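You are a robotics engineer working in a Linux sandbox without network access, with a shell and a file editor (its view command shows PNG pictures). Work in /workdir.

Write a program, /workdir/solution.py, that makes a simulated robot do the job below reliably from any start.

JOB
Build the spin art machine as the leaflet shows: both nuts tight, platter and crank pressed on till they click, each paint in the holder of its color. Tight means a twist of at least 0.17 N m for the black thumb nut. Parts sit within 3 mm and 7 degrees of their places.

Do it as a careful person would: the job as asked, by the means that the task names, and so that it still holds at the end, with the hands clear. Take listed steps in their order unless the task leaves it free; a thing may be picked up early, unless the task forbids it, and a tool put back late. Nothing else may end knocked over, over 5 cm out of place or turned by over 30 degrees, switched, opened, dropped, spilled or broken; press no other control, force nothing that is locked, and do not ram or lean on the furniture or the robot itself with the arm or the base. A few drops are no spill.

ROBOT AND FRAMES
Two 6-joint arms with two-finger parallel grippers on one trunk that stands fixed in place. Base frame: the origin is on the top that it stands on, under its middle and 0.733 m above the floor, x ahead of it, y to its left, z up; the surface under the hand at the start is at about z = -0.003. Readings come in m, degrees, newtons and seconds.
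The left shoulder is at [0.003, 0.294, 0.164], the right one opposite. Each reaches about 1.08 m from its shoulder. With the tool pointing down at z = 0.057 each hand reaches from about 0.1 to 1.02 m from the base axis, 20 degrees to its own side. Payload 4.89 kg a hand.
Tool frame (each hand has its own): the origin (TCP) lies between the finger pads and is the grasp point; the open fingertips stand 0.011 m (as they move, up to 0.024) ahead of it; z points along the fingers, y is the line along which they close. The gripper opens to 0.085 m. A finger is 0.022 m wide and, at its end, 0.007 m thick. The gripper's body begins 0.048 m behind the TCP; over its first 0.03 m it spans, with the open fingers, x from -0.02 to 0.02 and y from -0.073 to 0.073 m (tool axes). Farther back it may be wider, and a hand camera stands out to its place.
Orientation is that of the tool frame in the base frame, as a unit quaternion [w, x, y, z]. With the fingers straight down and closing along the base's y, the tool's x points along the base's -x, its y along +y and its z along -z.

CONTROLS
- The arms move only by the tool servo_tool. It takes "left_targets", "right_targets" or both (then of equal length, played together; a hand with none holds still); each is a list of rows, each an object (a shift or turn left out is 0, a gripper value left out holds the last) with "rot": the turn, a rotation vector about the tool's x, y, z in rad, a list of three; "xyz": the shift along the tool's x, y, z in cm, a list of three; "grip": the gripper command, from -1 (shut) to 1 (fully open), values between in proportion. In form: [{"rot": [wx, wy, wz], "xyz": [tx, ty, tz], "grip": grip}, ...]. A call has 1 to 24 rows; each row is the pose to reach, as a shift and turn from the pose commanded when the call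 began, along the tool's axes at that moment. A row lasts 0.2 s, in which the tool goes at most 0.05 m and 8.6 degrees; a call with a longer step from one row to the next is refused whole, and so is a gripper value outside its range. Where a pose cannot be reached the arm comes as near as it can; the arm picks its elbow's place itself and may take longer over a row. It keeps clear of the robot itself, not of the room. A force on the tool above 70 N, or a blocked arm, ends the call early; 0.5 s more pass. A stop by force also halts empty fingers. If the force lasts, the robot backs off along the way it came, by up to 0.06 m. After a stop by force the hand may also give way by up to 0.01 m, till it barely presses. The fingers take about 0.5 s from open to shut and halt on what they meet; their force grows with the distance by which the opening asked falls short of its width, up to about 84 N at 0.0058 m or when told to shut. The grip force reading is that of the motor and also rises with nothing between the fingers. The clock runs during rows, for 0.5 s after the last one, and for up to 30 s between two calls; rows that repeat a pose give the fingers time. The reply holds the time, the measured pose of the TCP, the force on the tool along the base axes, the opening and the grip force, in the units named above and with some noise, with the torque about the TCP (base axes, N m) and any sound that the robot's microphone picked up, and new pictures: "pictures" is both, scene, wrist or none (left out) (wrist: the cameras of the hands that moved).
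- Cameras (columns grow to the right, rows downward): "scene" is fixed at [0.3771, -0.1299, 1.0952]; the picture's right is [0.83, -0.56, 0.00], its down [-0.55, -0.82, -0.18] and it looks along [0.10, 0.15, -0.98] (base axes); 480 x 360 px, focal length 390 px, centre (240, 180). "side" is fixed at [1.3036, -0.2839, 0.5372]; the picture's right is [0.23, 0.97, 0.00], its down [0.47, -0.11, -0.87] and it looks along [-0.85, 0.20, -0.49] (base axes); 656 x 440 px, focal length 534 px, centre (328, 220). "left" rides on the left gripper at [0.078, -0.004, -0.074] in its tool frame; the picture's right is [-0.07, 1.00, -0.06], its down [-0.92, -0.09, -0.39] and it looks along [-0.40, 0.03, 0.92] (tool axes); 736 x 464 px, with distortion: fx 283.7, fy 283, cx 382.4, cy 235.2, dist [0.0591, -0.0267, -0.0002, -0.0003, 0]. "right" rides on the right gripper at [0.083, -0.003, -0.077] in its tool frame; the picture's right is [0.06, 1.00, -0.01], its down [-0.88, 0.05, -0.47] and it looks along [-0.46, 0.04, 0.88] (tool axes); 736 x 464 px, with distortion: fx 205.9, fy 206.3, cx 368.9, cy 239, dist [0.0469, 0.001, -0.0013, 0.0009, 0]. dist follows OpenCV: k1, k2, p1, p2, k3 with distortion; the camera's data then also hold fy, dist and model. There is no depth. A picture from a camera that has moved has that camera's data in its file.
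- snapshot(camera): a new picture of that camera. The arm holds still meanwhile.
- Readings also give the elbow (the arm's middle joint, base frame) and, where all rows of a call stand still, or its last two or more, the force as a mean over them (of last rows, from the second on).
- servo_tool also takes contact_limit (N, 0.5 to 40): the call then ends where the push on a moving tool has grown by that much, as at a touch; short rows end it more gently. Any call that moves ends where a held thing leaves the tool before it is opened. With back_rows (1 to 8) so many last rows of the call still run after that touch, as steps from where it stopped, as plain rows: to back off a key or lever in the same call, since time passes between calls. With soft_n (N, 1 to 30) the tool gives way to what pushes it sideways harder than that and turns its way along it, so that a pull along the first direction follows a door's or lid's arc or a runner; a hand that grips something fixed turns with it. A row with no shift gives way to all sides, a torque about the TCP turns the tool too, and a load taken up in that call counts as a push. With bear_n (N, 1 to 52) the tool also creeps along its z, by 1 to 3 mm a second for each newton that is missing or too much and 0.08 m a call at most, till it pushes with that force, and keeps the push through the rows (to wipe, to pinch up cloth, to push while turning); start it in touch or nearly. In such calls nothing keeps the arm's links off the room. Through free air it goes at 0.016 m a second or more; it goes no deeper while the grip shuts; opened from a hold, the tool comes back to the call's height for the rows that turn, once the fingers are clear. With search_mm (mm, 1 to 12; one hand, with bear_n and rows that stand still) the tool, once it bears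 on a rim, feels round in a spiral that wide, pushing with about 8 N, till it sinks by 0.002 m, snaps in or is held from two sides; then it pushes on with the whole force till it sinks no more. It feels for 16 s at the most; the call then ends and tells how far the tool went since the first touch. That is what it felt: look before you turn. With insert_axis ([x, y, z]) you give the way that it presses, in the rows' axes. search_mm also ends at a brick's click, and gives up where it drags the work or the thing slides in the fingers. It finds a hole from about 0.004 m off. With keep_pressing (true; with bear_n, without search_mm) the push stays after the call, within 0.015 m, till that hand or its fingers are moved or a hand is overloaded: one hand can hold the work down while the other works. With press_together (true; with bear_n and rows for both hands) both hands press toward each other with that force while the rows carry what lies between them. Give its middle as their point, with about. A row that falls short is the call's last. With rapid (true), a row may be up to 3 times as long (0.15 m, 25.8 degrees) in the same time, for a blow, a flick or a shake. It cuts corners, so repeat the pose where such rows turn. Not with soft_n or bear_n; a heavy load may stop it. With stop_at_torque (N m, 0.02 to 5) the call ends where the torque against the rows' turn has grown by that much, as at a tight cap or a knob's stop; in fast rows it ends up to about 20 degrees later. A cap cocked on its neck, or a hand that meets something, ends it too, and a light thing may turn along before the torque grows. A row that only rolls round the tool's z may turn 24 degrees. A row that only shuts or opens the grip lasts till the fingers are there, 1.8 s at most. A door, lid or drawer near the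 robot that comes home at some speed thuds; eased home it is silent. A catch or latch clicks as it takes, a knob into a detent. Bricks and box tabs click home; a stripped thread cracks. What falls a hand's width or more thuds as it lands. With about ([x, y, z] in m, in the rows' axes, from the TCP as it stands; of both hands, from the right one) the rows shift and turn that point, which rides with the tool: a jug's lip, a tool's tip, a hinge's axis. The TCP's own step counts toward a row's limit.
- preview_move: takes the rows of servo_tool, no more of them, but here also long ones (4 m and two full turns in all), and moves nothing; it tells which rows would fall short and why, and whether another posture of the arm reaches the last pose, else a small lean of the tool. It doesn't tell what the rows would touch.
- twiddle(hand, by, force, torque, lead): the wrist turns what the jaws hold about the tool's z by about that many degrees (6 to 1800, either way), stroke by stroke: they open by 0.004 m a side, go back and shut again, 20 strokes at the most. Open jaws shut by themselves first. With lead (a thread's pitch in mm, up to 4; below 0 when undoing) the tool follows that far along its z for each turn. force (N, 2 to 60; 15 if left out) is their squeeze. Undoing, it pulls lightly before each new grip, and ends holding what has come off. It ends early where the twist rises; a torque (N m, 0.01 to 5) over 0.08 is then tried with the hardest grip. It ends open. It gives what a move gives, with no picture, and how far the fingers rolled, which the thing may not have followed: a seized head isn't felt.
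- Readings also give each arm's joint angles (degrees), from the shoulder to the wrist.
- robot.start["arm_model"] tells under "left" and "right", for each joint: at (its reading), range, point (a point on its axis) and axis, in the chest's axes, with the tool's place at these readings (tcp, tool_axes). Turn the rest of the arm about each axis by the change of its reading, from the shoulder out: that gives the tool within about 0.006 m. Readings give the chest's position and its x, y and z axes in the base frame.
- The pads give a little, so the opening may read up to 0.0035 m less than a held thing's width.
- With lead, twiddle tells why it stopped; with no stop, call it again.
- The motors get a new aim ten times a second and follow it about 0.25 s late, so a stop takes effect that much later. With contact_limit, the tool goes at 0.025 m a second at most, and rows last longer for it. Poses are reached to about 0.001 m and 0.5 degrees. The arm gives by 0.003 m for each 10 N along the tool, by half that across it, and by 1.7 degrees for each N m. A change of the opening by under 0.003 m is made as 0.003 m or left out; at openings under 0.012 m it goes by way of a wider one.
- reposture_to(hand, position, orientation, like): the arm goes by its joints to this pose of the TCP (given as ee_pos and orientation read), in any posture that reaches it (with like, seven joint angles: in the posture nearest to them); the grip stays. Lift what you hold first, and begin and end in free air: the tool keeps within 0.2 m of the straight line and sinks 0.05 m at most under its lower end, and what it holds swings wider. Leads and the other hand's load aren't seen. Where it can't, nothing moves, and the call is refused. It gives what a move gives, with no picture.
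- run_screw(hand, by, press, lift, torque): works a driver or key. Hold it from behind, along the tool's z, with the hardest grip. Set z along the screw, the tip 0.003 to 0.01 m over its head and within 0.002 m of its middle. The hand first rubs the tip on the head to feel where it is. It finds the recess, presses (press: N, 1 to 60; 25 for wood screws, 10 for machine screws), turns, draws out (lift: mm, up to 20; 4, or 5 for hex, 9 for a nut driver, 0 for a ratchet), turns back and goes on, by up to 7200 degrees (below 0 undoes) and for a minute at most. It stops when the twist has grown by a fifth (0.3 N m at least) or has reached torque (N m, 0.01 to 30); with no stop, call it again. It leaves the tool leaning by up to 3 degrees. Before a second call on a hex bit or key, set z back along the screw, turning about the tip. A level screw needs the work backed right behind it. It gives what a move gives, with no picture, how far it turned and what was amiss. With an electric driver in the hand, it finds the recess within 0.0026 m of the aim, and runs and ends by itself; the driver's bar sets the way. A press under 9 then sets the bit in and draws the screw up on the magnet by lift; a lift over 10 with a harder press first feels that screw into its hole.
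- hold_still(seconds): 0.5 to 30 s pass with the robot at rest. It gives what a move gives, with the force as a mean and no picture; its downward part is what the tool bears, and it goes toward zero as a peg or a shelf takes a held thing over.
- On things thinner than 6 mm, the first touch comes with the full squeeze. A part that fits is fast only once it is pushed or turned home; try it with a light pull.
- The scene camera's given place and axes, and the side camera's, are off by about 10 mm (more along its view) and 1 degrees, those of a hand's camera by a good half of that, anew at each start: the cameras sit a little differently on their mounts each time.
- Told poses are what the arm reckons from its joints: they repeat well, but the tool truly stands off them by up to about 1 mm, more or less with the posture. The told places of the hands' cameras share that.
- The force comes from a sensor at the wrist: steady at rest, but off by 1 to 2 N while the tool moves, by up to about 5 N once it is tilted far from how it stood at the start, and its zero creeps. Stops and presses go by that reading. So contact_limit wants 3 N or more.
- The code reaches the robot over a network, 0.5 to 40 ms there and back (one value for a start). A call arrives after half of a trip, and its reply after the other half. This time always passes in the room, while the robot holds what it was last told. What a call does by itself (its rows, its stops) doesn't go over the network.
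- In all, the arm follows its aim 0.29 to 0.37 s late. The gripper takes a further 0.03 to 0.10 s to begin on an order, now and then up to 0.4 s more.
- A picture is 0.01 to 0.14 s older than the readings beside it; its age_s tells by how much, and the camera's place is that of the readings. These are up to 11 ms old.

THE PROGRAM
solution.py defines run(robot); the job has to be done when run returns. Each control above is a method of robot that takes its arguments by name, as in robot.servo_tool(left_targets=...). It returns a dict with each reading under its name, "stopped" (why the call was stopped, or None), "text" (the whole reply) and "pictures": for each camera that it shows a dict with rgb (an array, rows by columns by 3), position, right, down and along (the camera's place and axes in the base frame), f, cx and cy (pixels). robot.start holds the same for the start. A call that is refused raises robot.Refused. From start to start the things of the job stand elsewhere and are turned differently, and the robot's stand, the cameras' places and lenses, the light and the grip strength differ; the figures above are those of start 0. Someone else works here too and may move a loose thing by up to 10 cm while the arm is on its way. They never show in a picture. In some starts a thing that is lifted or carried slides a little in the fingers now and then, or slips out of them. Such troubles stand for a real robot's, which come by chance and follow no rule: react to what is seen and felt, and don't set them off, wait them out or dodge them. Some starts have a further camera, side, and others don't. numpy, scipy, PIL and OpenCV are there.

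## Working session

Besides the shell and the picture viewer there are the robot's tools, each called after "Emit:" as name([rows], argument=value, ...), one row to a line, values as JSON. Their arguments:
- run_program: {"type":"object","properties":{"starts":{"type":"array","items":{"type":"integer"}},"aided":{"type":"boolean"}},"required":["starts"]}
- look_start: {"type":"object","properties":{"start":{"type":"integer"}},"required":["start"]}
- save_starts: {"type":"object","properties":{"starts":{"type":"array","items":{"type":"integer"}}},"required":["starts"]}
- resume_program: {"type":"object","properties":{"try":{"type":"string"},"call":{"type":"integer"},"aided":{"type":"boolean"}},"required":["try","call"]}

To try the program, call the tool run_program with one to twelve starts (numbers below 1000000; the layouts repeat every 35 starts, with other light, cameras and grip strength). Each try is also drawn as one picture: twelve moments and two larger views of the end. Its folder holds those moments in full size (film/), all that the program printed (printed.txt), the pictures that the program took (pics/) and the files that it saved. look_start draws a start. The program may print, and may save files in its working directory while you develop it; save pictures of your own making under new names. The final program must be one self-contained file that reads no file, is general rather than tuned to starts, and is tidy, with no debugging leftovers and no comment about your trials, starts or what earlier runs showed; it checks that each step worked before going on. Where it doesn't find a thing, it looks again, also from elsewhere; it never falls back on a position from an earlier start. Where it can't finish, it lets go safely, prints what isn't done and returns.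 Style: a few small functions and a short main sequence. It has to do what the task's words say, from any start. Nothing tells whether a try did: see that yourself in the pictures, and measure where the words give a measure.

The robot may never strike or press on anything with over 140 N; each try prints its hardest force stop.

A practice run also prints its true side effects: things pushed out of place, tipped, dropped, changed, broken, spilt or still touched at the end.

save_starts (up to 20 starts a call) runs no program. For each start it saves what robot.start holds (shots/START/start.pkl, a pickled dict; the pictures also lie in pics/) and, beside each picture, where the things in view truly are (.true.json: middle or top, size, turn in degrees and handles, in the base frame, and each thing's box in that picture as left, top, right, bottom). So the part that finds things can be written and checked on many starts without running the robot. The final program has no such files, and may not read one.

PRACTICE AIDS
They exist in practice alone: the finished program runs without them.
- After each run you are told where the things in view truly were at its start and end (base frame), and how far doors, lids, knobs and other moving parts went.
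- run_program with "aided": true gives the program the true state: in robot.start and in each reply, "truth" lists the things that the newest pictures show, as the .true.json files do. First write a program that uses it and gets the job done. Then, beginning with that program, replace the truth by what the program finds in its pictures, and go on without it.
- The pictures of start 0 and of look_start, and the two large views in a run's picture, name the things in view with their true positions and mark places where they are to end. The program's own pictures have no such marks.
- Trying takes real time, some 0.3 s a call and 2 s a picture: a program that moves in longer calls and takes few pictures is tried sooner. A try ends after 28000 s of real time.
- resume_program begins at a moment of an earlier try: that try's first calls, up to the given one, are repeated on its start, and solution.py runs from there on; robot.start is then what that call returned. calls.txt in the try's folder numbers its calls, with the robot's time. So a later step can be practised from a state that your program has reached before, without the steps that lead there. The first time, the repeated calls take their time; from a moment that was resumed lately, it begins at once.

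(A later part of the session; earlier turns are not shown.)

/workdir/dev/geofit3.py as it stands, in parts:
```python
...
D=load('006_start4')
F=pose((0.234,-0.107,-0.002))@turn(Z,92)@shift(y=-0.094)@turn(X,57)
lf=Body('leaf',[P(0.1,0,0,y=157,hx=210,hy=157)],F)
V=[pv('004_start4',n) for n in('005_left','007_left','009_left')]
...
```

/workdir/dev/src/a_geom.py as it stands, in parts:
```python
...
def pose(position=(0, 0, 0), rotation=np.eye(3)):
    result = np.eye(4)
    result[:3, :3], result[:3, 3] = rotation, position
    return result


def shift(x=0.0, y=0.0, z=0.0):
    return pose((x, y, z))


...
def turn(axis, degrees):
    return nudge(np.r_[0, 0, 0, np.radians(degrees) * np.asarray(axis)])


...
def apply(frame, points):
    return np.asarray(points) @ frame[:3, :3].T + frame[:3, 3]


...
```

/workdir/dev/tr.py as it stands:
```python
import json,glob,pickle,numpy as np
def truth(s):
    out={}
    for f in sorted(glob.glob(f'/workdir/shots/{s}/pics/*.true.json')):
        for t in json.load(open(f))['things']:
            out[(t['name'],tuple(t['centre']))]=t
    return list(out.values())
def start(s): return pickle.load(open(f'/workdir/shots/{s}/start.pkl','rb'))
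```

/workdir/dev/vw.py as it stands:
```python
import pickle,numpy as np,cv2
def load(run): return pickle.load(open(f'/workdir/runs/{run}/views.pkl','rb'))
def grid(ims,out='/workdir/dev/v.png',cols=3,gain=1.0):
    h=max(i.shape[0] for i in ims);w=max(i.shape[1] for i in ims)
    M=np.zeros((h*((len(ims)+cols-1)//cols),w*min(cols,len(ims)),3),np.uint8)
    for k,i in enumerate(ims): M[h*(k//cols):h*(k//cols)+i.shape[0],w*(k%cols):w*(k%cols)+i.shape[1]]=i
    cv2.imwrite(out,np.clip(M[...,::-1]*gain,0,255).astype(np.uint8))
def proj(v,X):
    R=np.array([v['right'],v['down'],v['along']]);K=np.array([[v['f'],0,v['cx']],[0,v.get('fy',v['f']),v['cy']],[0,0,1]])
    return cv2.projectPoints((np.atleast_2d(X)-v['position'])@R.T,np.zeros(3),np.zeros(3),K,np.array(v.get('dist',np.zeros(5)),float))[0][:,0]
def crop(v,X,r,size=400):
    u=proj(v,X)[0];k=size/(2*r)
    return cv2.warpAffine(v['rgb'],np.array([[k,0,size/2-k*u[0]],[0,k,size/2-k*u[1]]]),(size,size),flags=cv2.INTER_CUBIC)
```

View /workdir/dev/v.png

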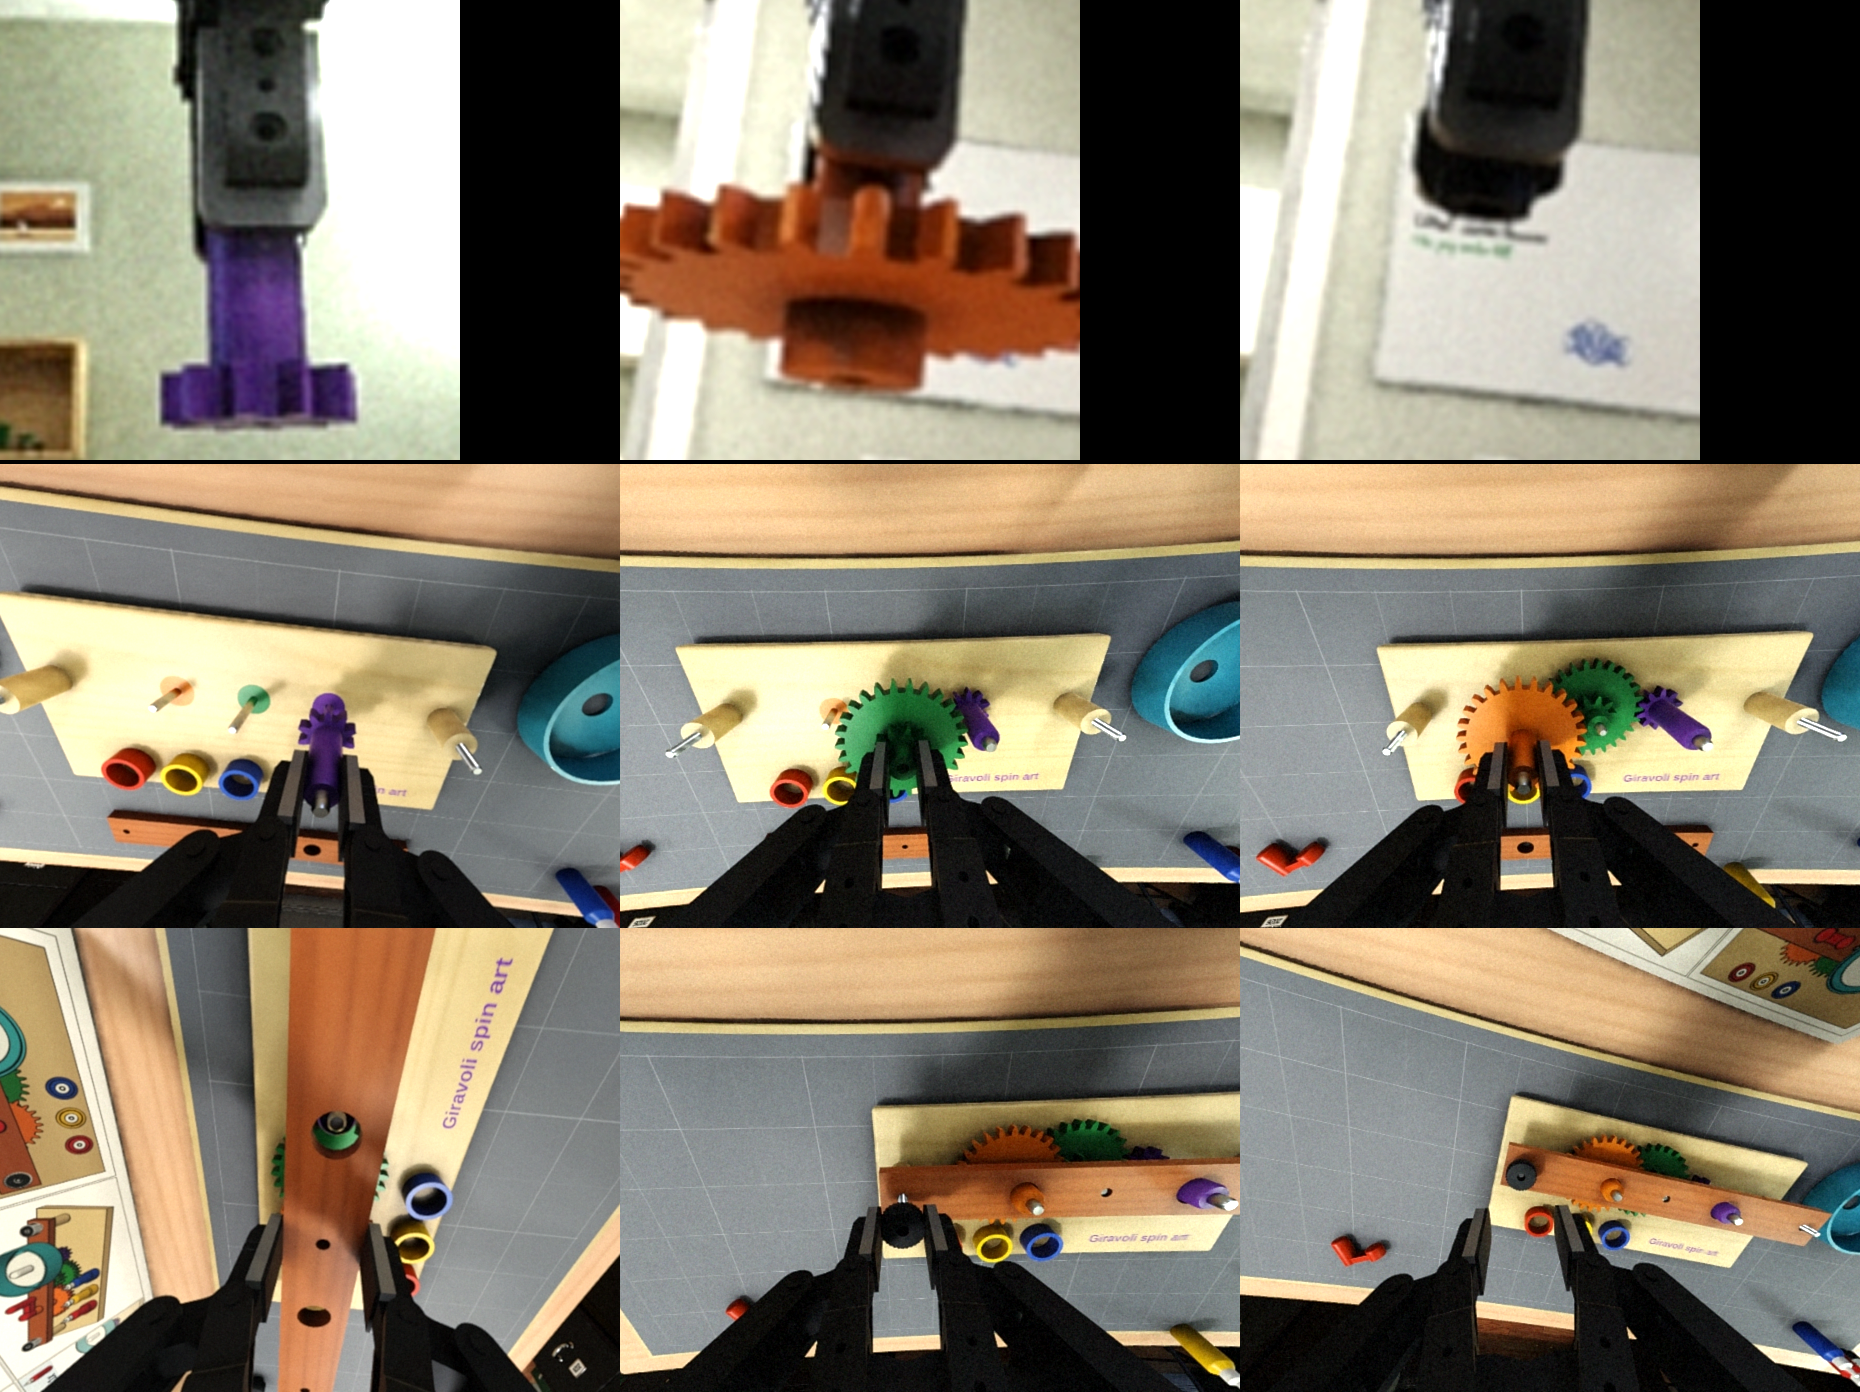

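View /workdir/dev/v2.png

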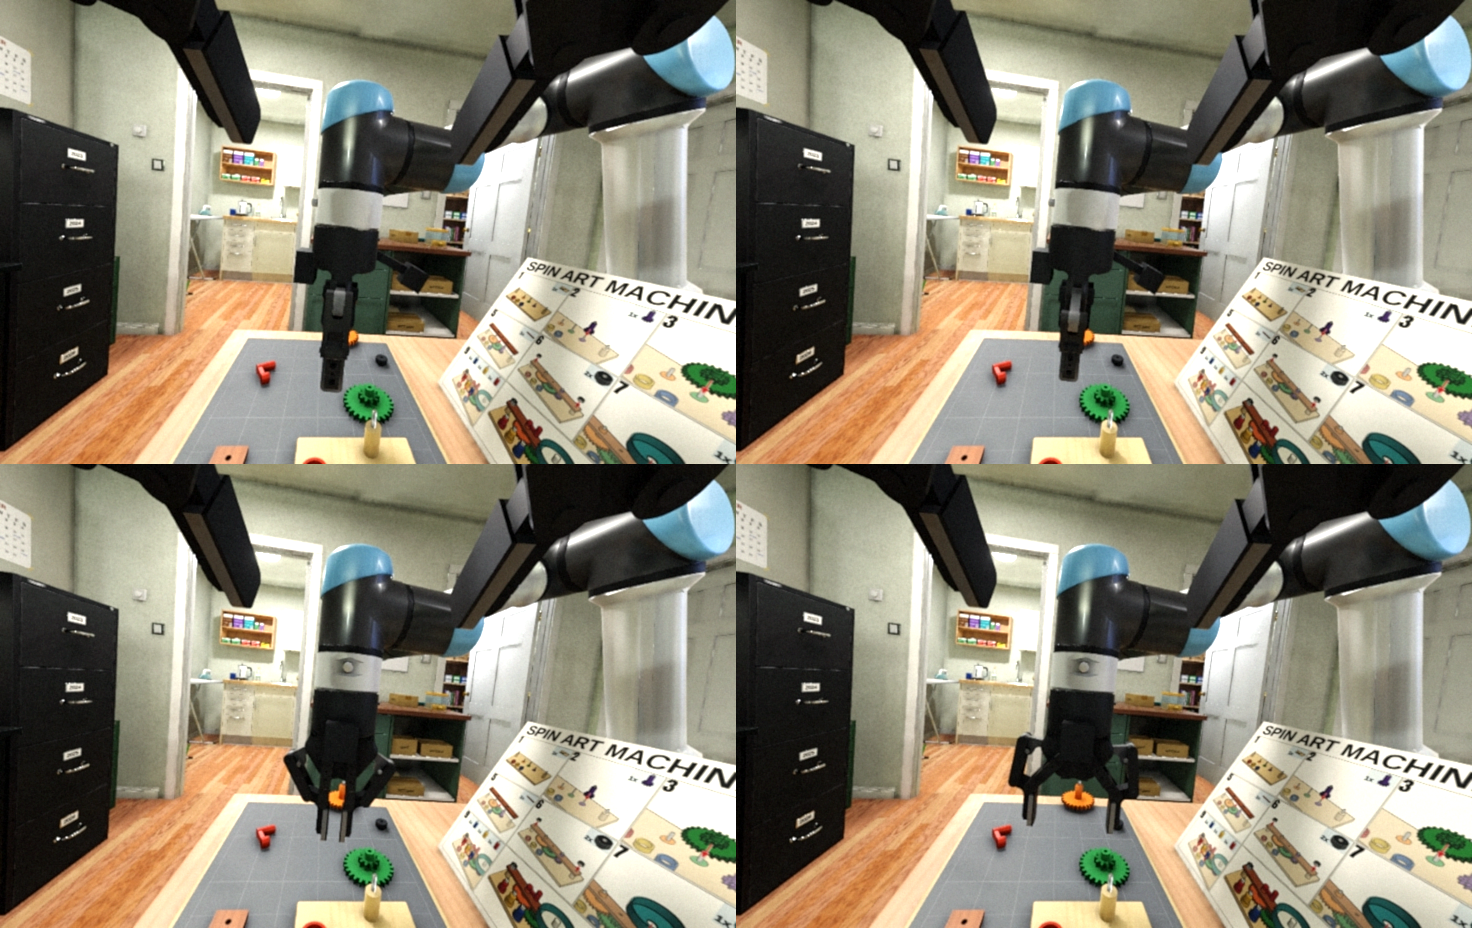

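```bash
cd /workdir/dev && sed -i 's/P(0.1,0,0,y=157/P(0.1,-0.01,0,y=155/; s/hy=157/hy=155/; s/turn(X,57)/turn(X,58)/; s/,\[(0,.hx.)\])/,[(0,"hx")],prior=np.array([0,0,0,0.3,0.3,3]))/' geofit3.py && python3 geofit3.py && python3 -c "
from PIL import Image
a=Image.open('v.png').resize((1440,1050));b=Image.open('v2.png');b=b.resize((b.width*1050//b.height,1050))
m=Image.new('RGB',(1440+b.width,1050));m.paste(a,(0,0));m.paste(b,(1440,0));m.save('v.png')"
```

```text
leaf 0.13 [ 0.3264 -0.1153 -0.0008] 59.57 90.1
    {'r': 0.1, 'z0': -0.01, 'y': 155.0, 'hx': 210.49, 'hy': 155.0}
[ 0.16770838 -0.33795256  0.25989222] [0.16669006 0.08160115 0.27922221]
[ 7.20000000e-02 -5.80000000e-03 -7.93000000e-02  2.06158144e+01
 -4.00249996e+00] [ 8.51000000e-02  7.10000000e-03 -6.82000000e-02  3.04708545e+01
  3.95655256e+00]
```

View /workdir/dev/v.png

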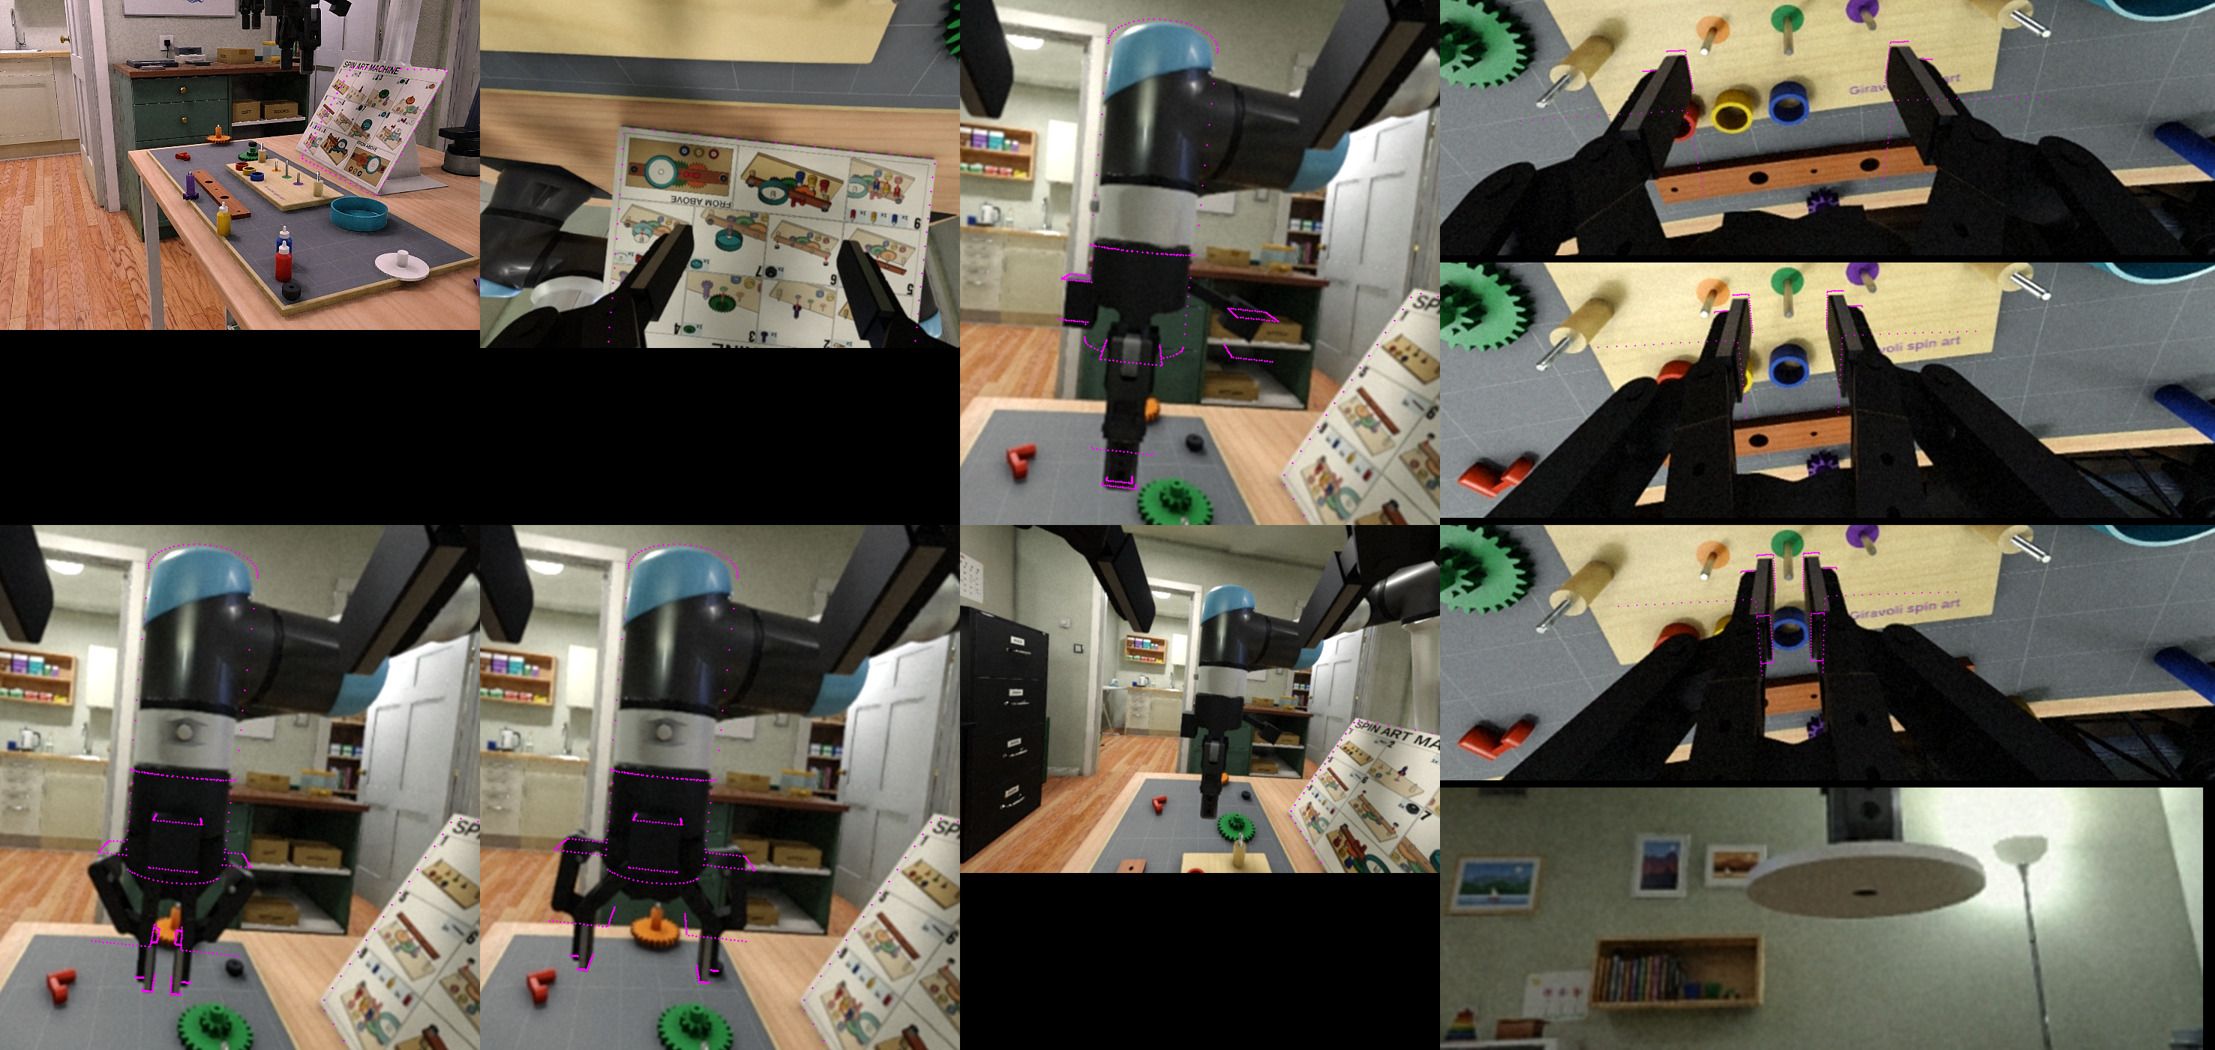

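```bash
cd /workdir/dev && cat > leaf.py <<'EOF'
from vw import *
import tr
exec(open('src/a_geom.py').read())
ims=[]
for s in range(35):
    st=tr.start(s);T={t['name']:t for t in tr.truth(s)}
    b=T['grey work board'];B=pose(b['centre'])@turn(Z,b['yaw'])
    g=np.array([[x,y,0.006] for x in np.linspace(-.4,.4,30) for y in np.linspace(-.14,.14,10) if abs(x)>0.18])
    o=[]
    for c in('scene','left','right'):
        p=st['pictures'][c];u=proj(p,apply(B,g)).round().astype(int);ok=(u[:,0]>=0)&(u[:,0]<p['rgb'].shape[1])&(u[:,1]>=0)&(u[:,1]<(360 if c=='scene' else 280))
        o.append(np.median(p['rgb'][u[ok,1],u[ok,0]],0).astype(int) if ok.any() else None)
    print(s,*o,end=' | ' if s%2==0 else '\n')
    if 'spin art leaflet' not in T: continue
    l=T['spin art leaflet'];F=pose([*l['centre'][:2],l['foot_top_z'][0]])@turn(Z,l['yaw'])@shift(y=-0.094)@turn(X,62)
    x,y=np.meshgrid(np.linspace(-.24,.24,300),np.linspace(.33,-.03,225))
    P=apply(F,np.stack([x,y,0*x],-1).reshape(-1,3))
    best=max(('scene','side'),key=lambda c:cv2.contourArea(np.clip(proj(st['pictures'][c],P[[0,299,-1,-300]]),0,st['pictures'][c]['rgb'].shape[1::-1]).astype('f4')))
    p=st['pictures'][best];ims.append(cv2.remap(p['rgb'],proj(p,P).reshape(225,300,2).astype('f4'),None,cv2.INTER_CUBIC))
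grid(ims,cols=6,gain=1.4)
EOF
python3 leaf.py
```

```text
0 [68 65 65] [73 74 80] [87 80 85] | 1 [76 79 79] [78 81 81] [82 85 80]
2 [61 62 64] [80 83 89] [57 64 64] | 3 [77 80 81] [78 81 88] [80 89 90]
4 [75 83 85] [64 68 69] [72 79 78] | 5 [78 73 73] [72 71 76] [52 53 52]
6 [63 70 76] [59 67 70] [80 80 84] | 7 [72 71 84] [71 73 81] [75 76 81]
8 [69 71 70] [65 73 75] [88 84 85] | 9 [79 81 84] [72 77 81] [83 85 83]
10 [63 68 82] [66 74 81] [77 83 96] | 11 [83 83 81] [ 86  92 106] [95 97 96]
12 [74 70 73] [70 70 79] [76 80 83] | 13 [75 78 83] [71 78 80] [91 88 88]
14 [87 91 94] [81 79 86] [94 92 97] | 15 [79 82 85] [75 77 77] [88 89 91]
16 [74 73 89] [75 77 84] [80 87 89] | 17 [74 72 77] [60 62 63] [74 77 73]
18 [64 66 62] [68 73 76] [77 74 78] | 19 [68 73 66] [85 78 81] [59 58 63]
20 [76 73 72] [89 89 95] [92 99 97] | 21 [80 82 88] [69 76 88] [70 80 82]
22 [72 72 70] [64 65 64] [83 87 81] | 23 [76 77 83] [76 83 88] [78 82 88]
24 [77 94 92] [74 72 80] [87 86 92] | 25 [59 61 64] [85 85 89] [66 71 80]
26 [67 62 65] [73 72 74] [78 76 76] | 27 [77 76 79] [69 71 76] [85 85 82]
28 [71 68 69] [69 76 79] [80 85 90] | 29 [66 67 74] [62 67 73] [70 81 85]
30 [74 82 83] [78 81 83] [52 58 65] | 31 [90 88 93] [68 78 85] [82 78 86]
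32 [78 78 93] [75 77 83] [73 77 86] | 33 [101 113 110] [ 93 102 102] [110 106 100]
34 [70 72 67] [69 71 74] [84 88 86] | 
```

View /workdir/dev/v.png

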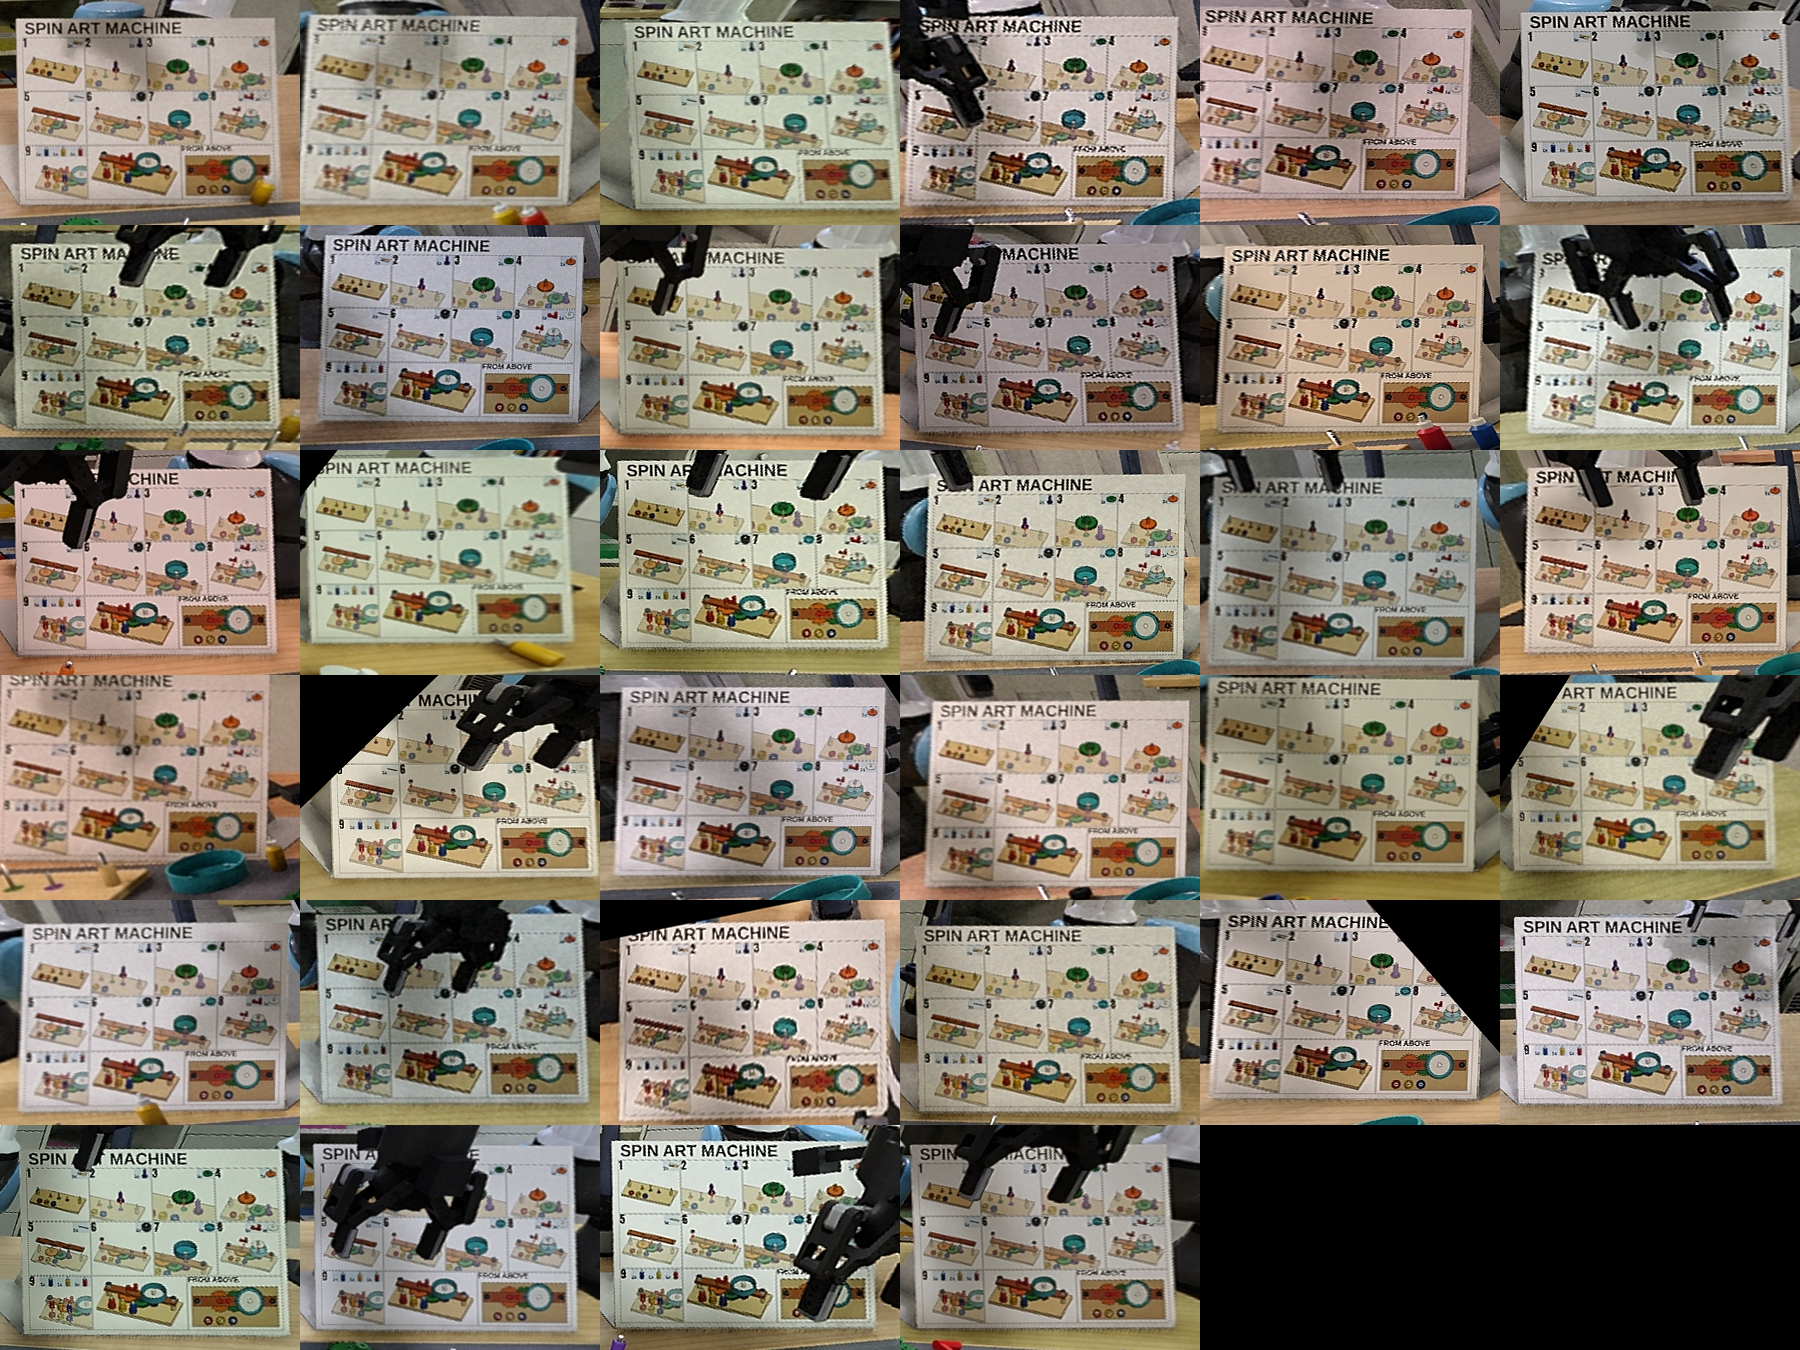

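```bash
cd /workdir; ls; ls dev dev/src runs; cat dev/src/a_geom.py
```

```text
dev
pics
runs
shots
solution.py
start0
dev:
cal4.pkl
exp1.py
geofit.py
geofit2.py
geofit3.py
leaf.py
lib0.py
m0.png
m1.png
m2.png
mont.py
src
tr.py
v.png
v2.png
vw.py

dev/src:
a_geom.py

runs:
003_start4
004_start4
005_start4
006_start4
007_start4
008_start4
"""Builds the spin art machine: gears, bridge, nuts, splash guard, platter, crank and paints.

Every part is a small solid model. The hand cameras are calibrated on the machine's base, parts are found by colour
and fitted to their edges in several pictures, and each step is checked by sight and touch before the next one.
Lengths are in m and angles in degrees unless a name or comment says otherwise. Poses are 4 x 4 matrices.
"""
import itertools
from dataclasses import dataclass, field, replace

import cv2
import numpy as np
from scipy.optimize import least_squares
from scipy.spatial.transform import Rotation

MM = 0.001
X, Y, Z = np.eye(3)
norm = np.linalg.norm


class Trouble(Exception):
    """A step did not work."""


# ---------------------------------------------------------------- poses

def pose(position=(0, 0, 0), rotation=np.eye(3)):
    result = np.eye(4)
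    result[:3, :3], result[:3, 3] = rotation, position
    return result


def shift(x=0.0, y=0.0, z=0.0):
    return pose((x, y, z))


def nudge(six):
    """The pose for a shift and a rotation vector."""
    return pose(six[:3], cv2.Rodrigues(np.array(six[3:6], float))[0])


def turn(axis, degrees):
    return nudge(np.r_[0, 0, 0, np.radians(degrees) * np.asarray(axis)])


def inverse(frame):
    return pose(-frame[:3, :3].T @ frame[:3, 3], frame[:3, :3].T)


def apply(frame, points):
    return np.asarray(points) @ frame[:3, :3].T + frame[:3, 3]


def rotvec(frame):
    return Rotation.from_matrix(frame[:3, :3]).as_rotvec()


def unit(vectors):
    return vectors / np.maximum(norm(vectors, axis=-1, keepdims=True), 1e-12)


def heading(vector):
    return np.degrees(np.arctan2(vector[1], vector[0]))


def wrap(angle, period=360.0):
    return (angle + period / 2) % period - period / 2


def tilt(frame):
    return np.degrees(np.arccos(np.clip(frame[2, 2], -1, 1)))


def swing(start, end):
    """The shortest turn that takes one direction to another."""
    axis = np.cross(start, end)
    return turn(unit(axis), np.degrees(np.arctan2(norm(axis), np.dot(start, end))))


def turned_about(frame, rotation, point):
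    return pose(point) @ rotation @ pose(-np.asarray(point)) @ frame


def circle(angles):
    return np.stack([np.cos(angles), np.sin(angles)], -1)


def at_height(points, z):
    return np.c_[points, np.broadcast_to(z, len(points))]


# ---------------------------------------------------------------- solid models

TOOTH_DEPTH, TOOTH_FOOT, TOOTH_TIP = 6.5, 2.2, 0.9


@dataclass(frozen=True)
class Prism:
    """An upright piece of a model, in mm: a rounded box, cylinder, tube or toothed wheel, or a flat ring mark."""
    r: float
    z0: float
    z1: float
    x: float = 0.0
    y: float = 0.0
    hx: float = 0.0
    hy: float = 0.0
    bore: float = 0.0
    teeth: int = 0
    coloured: bool = True

    def outline(self):
        """Points round the cross-section, and the outline's direction at each."""
        if self.teeth:
            points, along = self.tooth_outline()
        elif self.hx:
            sides = circle(np.arange(4) * np.pi / 2)
            along = np.repeat(sides[:, ::-1], 16, 0)
            points = np.repeat(sides, 16, 0) * (self.hx + self.r, self.hy + self.r)
            points += along * np.tile(np.linspace(-0.95, 0.95, 16), 4)[:, None] * (self.hx, self.hy)
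        else:
            out = circle(np.linspace(0, 2 * np.pi, 12 if self.r < 5 else 32 if self.r < 25 else 72, endpoint=False))
            points, along = out * self.r, out[:, ::-1] * (-1, 1)
        if self.bore:
            out = circle(np.linspace(0, 2 * np.pi, 16 if self.bore < 5 else 32, endpoint=False))
            points, along = np.r_[points, out * self.bore], np.r_[along, out[:, ::-1] * (-1, 1)]
        return points + (self.x, self.y), along

    def tooth_outline(self):
        foot, tip = complex(self.r - TOOTH_DEPTH, TOOTH_FOOT), complex(self.r, TOOTH_TIP)
        flank = foot + (tip - foot) * np.array([0.4, 0.7])
        spin = np.exp(2j * np.pi * np.arange(self.teeth) / self.teeth)[:, None]
        points = (spin * np.r_[flank, flank.conj(), self.r]).ravel()
        along = (spin * np.r_[[tip - foot] * 2, [(tip - foot).conjugate()] * 2, 1j]).ravel()
        return np.c_[points.real, points.imag], unit(np.c_[along.real, along.imag])

    def edges(self, eye):
        """Points on the rims and on the contour seen from the eye, with their directions."""
        flat, along = self.outline()
        levels = [self.z1] if self.z0 == self.z1 else [self.z0, self.z1]
        if self.teeth:
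            levels = [self.z1 if eye[2] > self.z0 else self.z0]
        points, directions = [at_height(flat, z) for z in levels], [at_height(along, 0)] * len(levels)
        offset = eye[:2] - (self.x, self.y)
        if not (self.hx or self.teeth) and self.z1 - self.z0 > 5.5 and norm(offset) > self.r:
            spread = np.arccos(self.r / norm(offset))
            sides = circle(np.arctan2(offset[1], offset[0]) + np.array([-spread, spread])) * self.r + (self.x, self.y)
            for share in np.linspace(0.15, 0.85, 8 if self.z1 - self.z0 > 12.5 else 3):
                points.append(at_height(sides, self.z0 + share * (self.z1 - self.z0)))
                directions.append([Z, Z])
        return np.concatenate(points), np.concatenate(directions)

    def distance(self, points):
        """Signed distance of points from the surface."""
        dx, dy = abs(points[..., 0] - self.x) - self.hx, abs(points[..., 1] - self.y) - self.hy
        radial = np.hypot(np.maximum(dx, 0), np.maximum(dy, 0)) + np.minimum(np.maximum(dx, dy), 0)
        across = np.maximum(radial - self.r, self.bore - radial) if self.bore else radial - self.r
        along = np.maximum(self.z0 - points[..., 2], points[..., 2] - self.z1)
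        return np.hypot(np.maximum(across, 0), np.maximum(along, 0)) + np.minimum(np.maximum(across, along), 0)

    def hides(self, points, eye):
        """Which of the points this piece covers, seen from the eye."""
        half = np.array([self.hx + self.r, self.hy + self.r, (self.z1 - self.z0) / 2])
        middle = np.array([self.x, self.y, (self.z0 + self.z1) / 2])
        rays = eye - points + 1e-9
        a, b = (middle - half - points) / rays, (middle + half - points) / rays
        enter, leave = np.minimum(a, b).max(1).clip(0, 1), np.maximum(a, b).min(1).clip(0, 1)
        hit = leave > enter
        if hit.any():
            steps = np.linspace(enter[hit], leave[hit], 30 if self.bore else 12)[..., None]
            hit[hit] = self.distance(points[hit] + steps * rays[hit]).min(0) < -0.15
        return hit


@dataclass(eq=False)
class Body:
    """A model at a pose. Its scale takes the model's mm to m."""
    name: str
    shape: tuple
    frame: np.ndarray = field(default_factory=pose)
    scale: float = MM

    @property
    def position(self):
        return self.frame[:3, 3]

    @property
    def middle(self):
        points = self.rims()
        return (points.min(0) + points.max(0)) / 2

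    def point(self, x=0.0, y=0.0, z=0.0):
        return self.to_world(np.array([x, y, z]))

    def to_world(self, points):
        return apply(self.frame, points * self.scale)

    def to_model(self, points):
        return apply(inverse(self.frame), points) / self.scale

    def at(self, frame):
        return replace(self, frame=frame)

    def rims(self, coloured_only=False):
        pieces = [p for p in self.shape if p.coloured or not coloured_only]
        return self.to_world(np.concatenate([at_height(p.outline()[0], z) for p in pieces for z in (p.z0, p.z1)]))

    def distance(self, points):
        local = self.to_model(points)
        return np.min([p.distance(local) for p in self.shape], 0) * self.scale

    def hides(self, points, eye):
        local, eye = self.to_model(points), self.to_model(eye)
        return np.any([p.hides(local, eye) for p in self.shape if p.z1 > p.z0], 0)

    def edges(self, eye):
        """Edge points and directions in the model's own frame."""
        points, directions = zip(*[p.edges(self.to_model(eye)) for p in self.shape])
        return np.concatenate(points), np.concatenate(directions)
```

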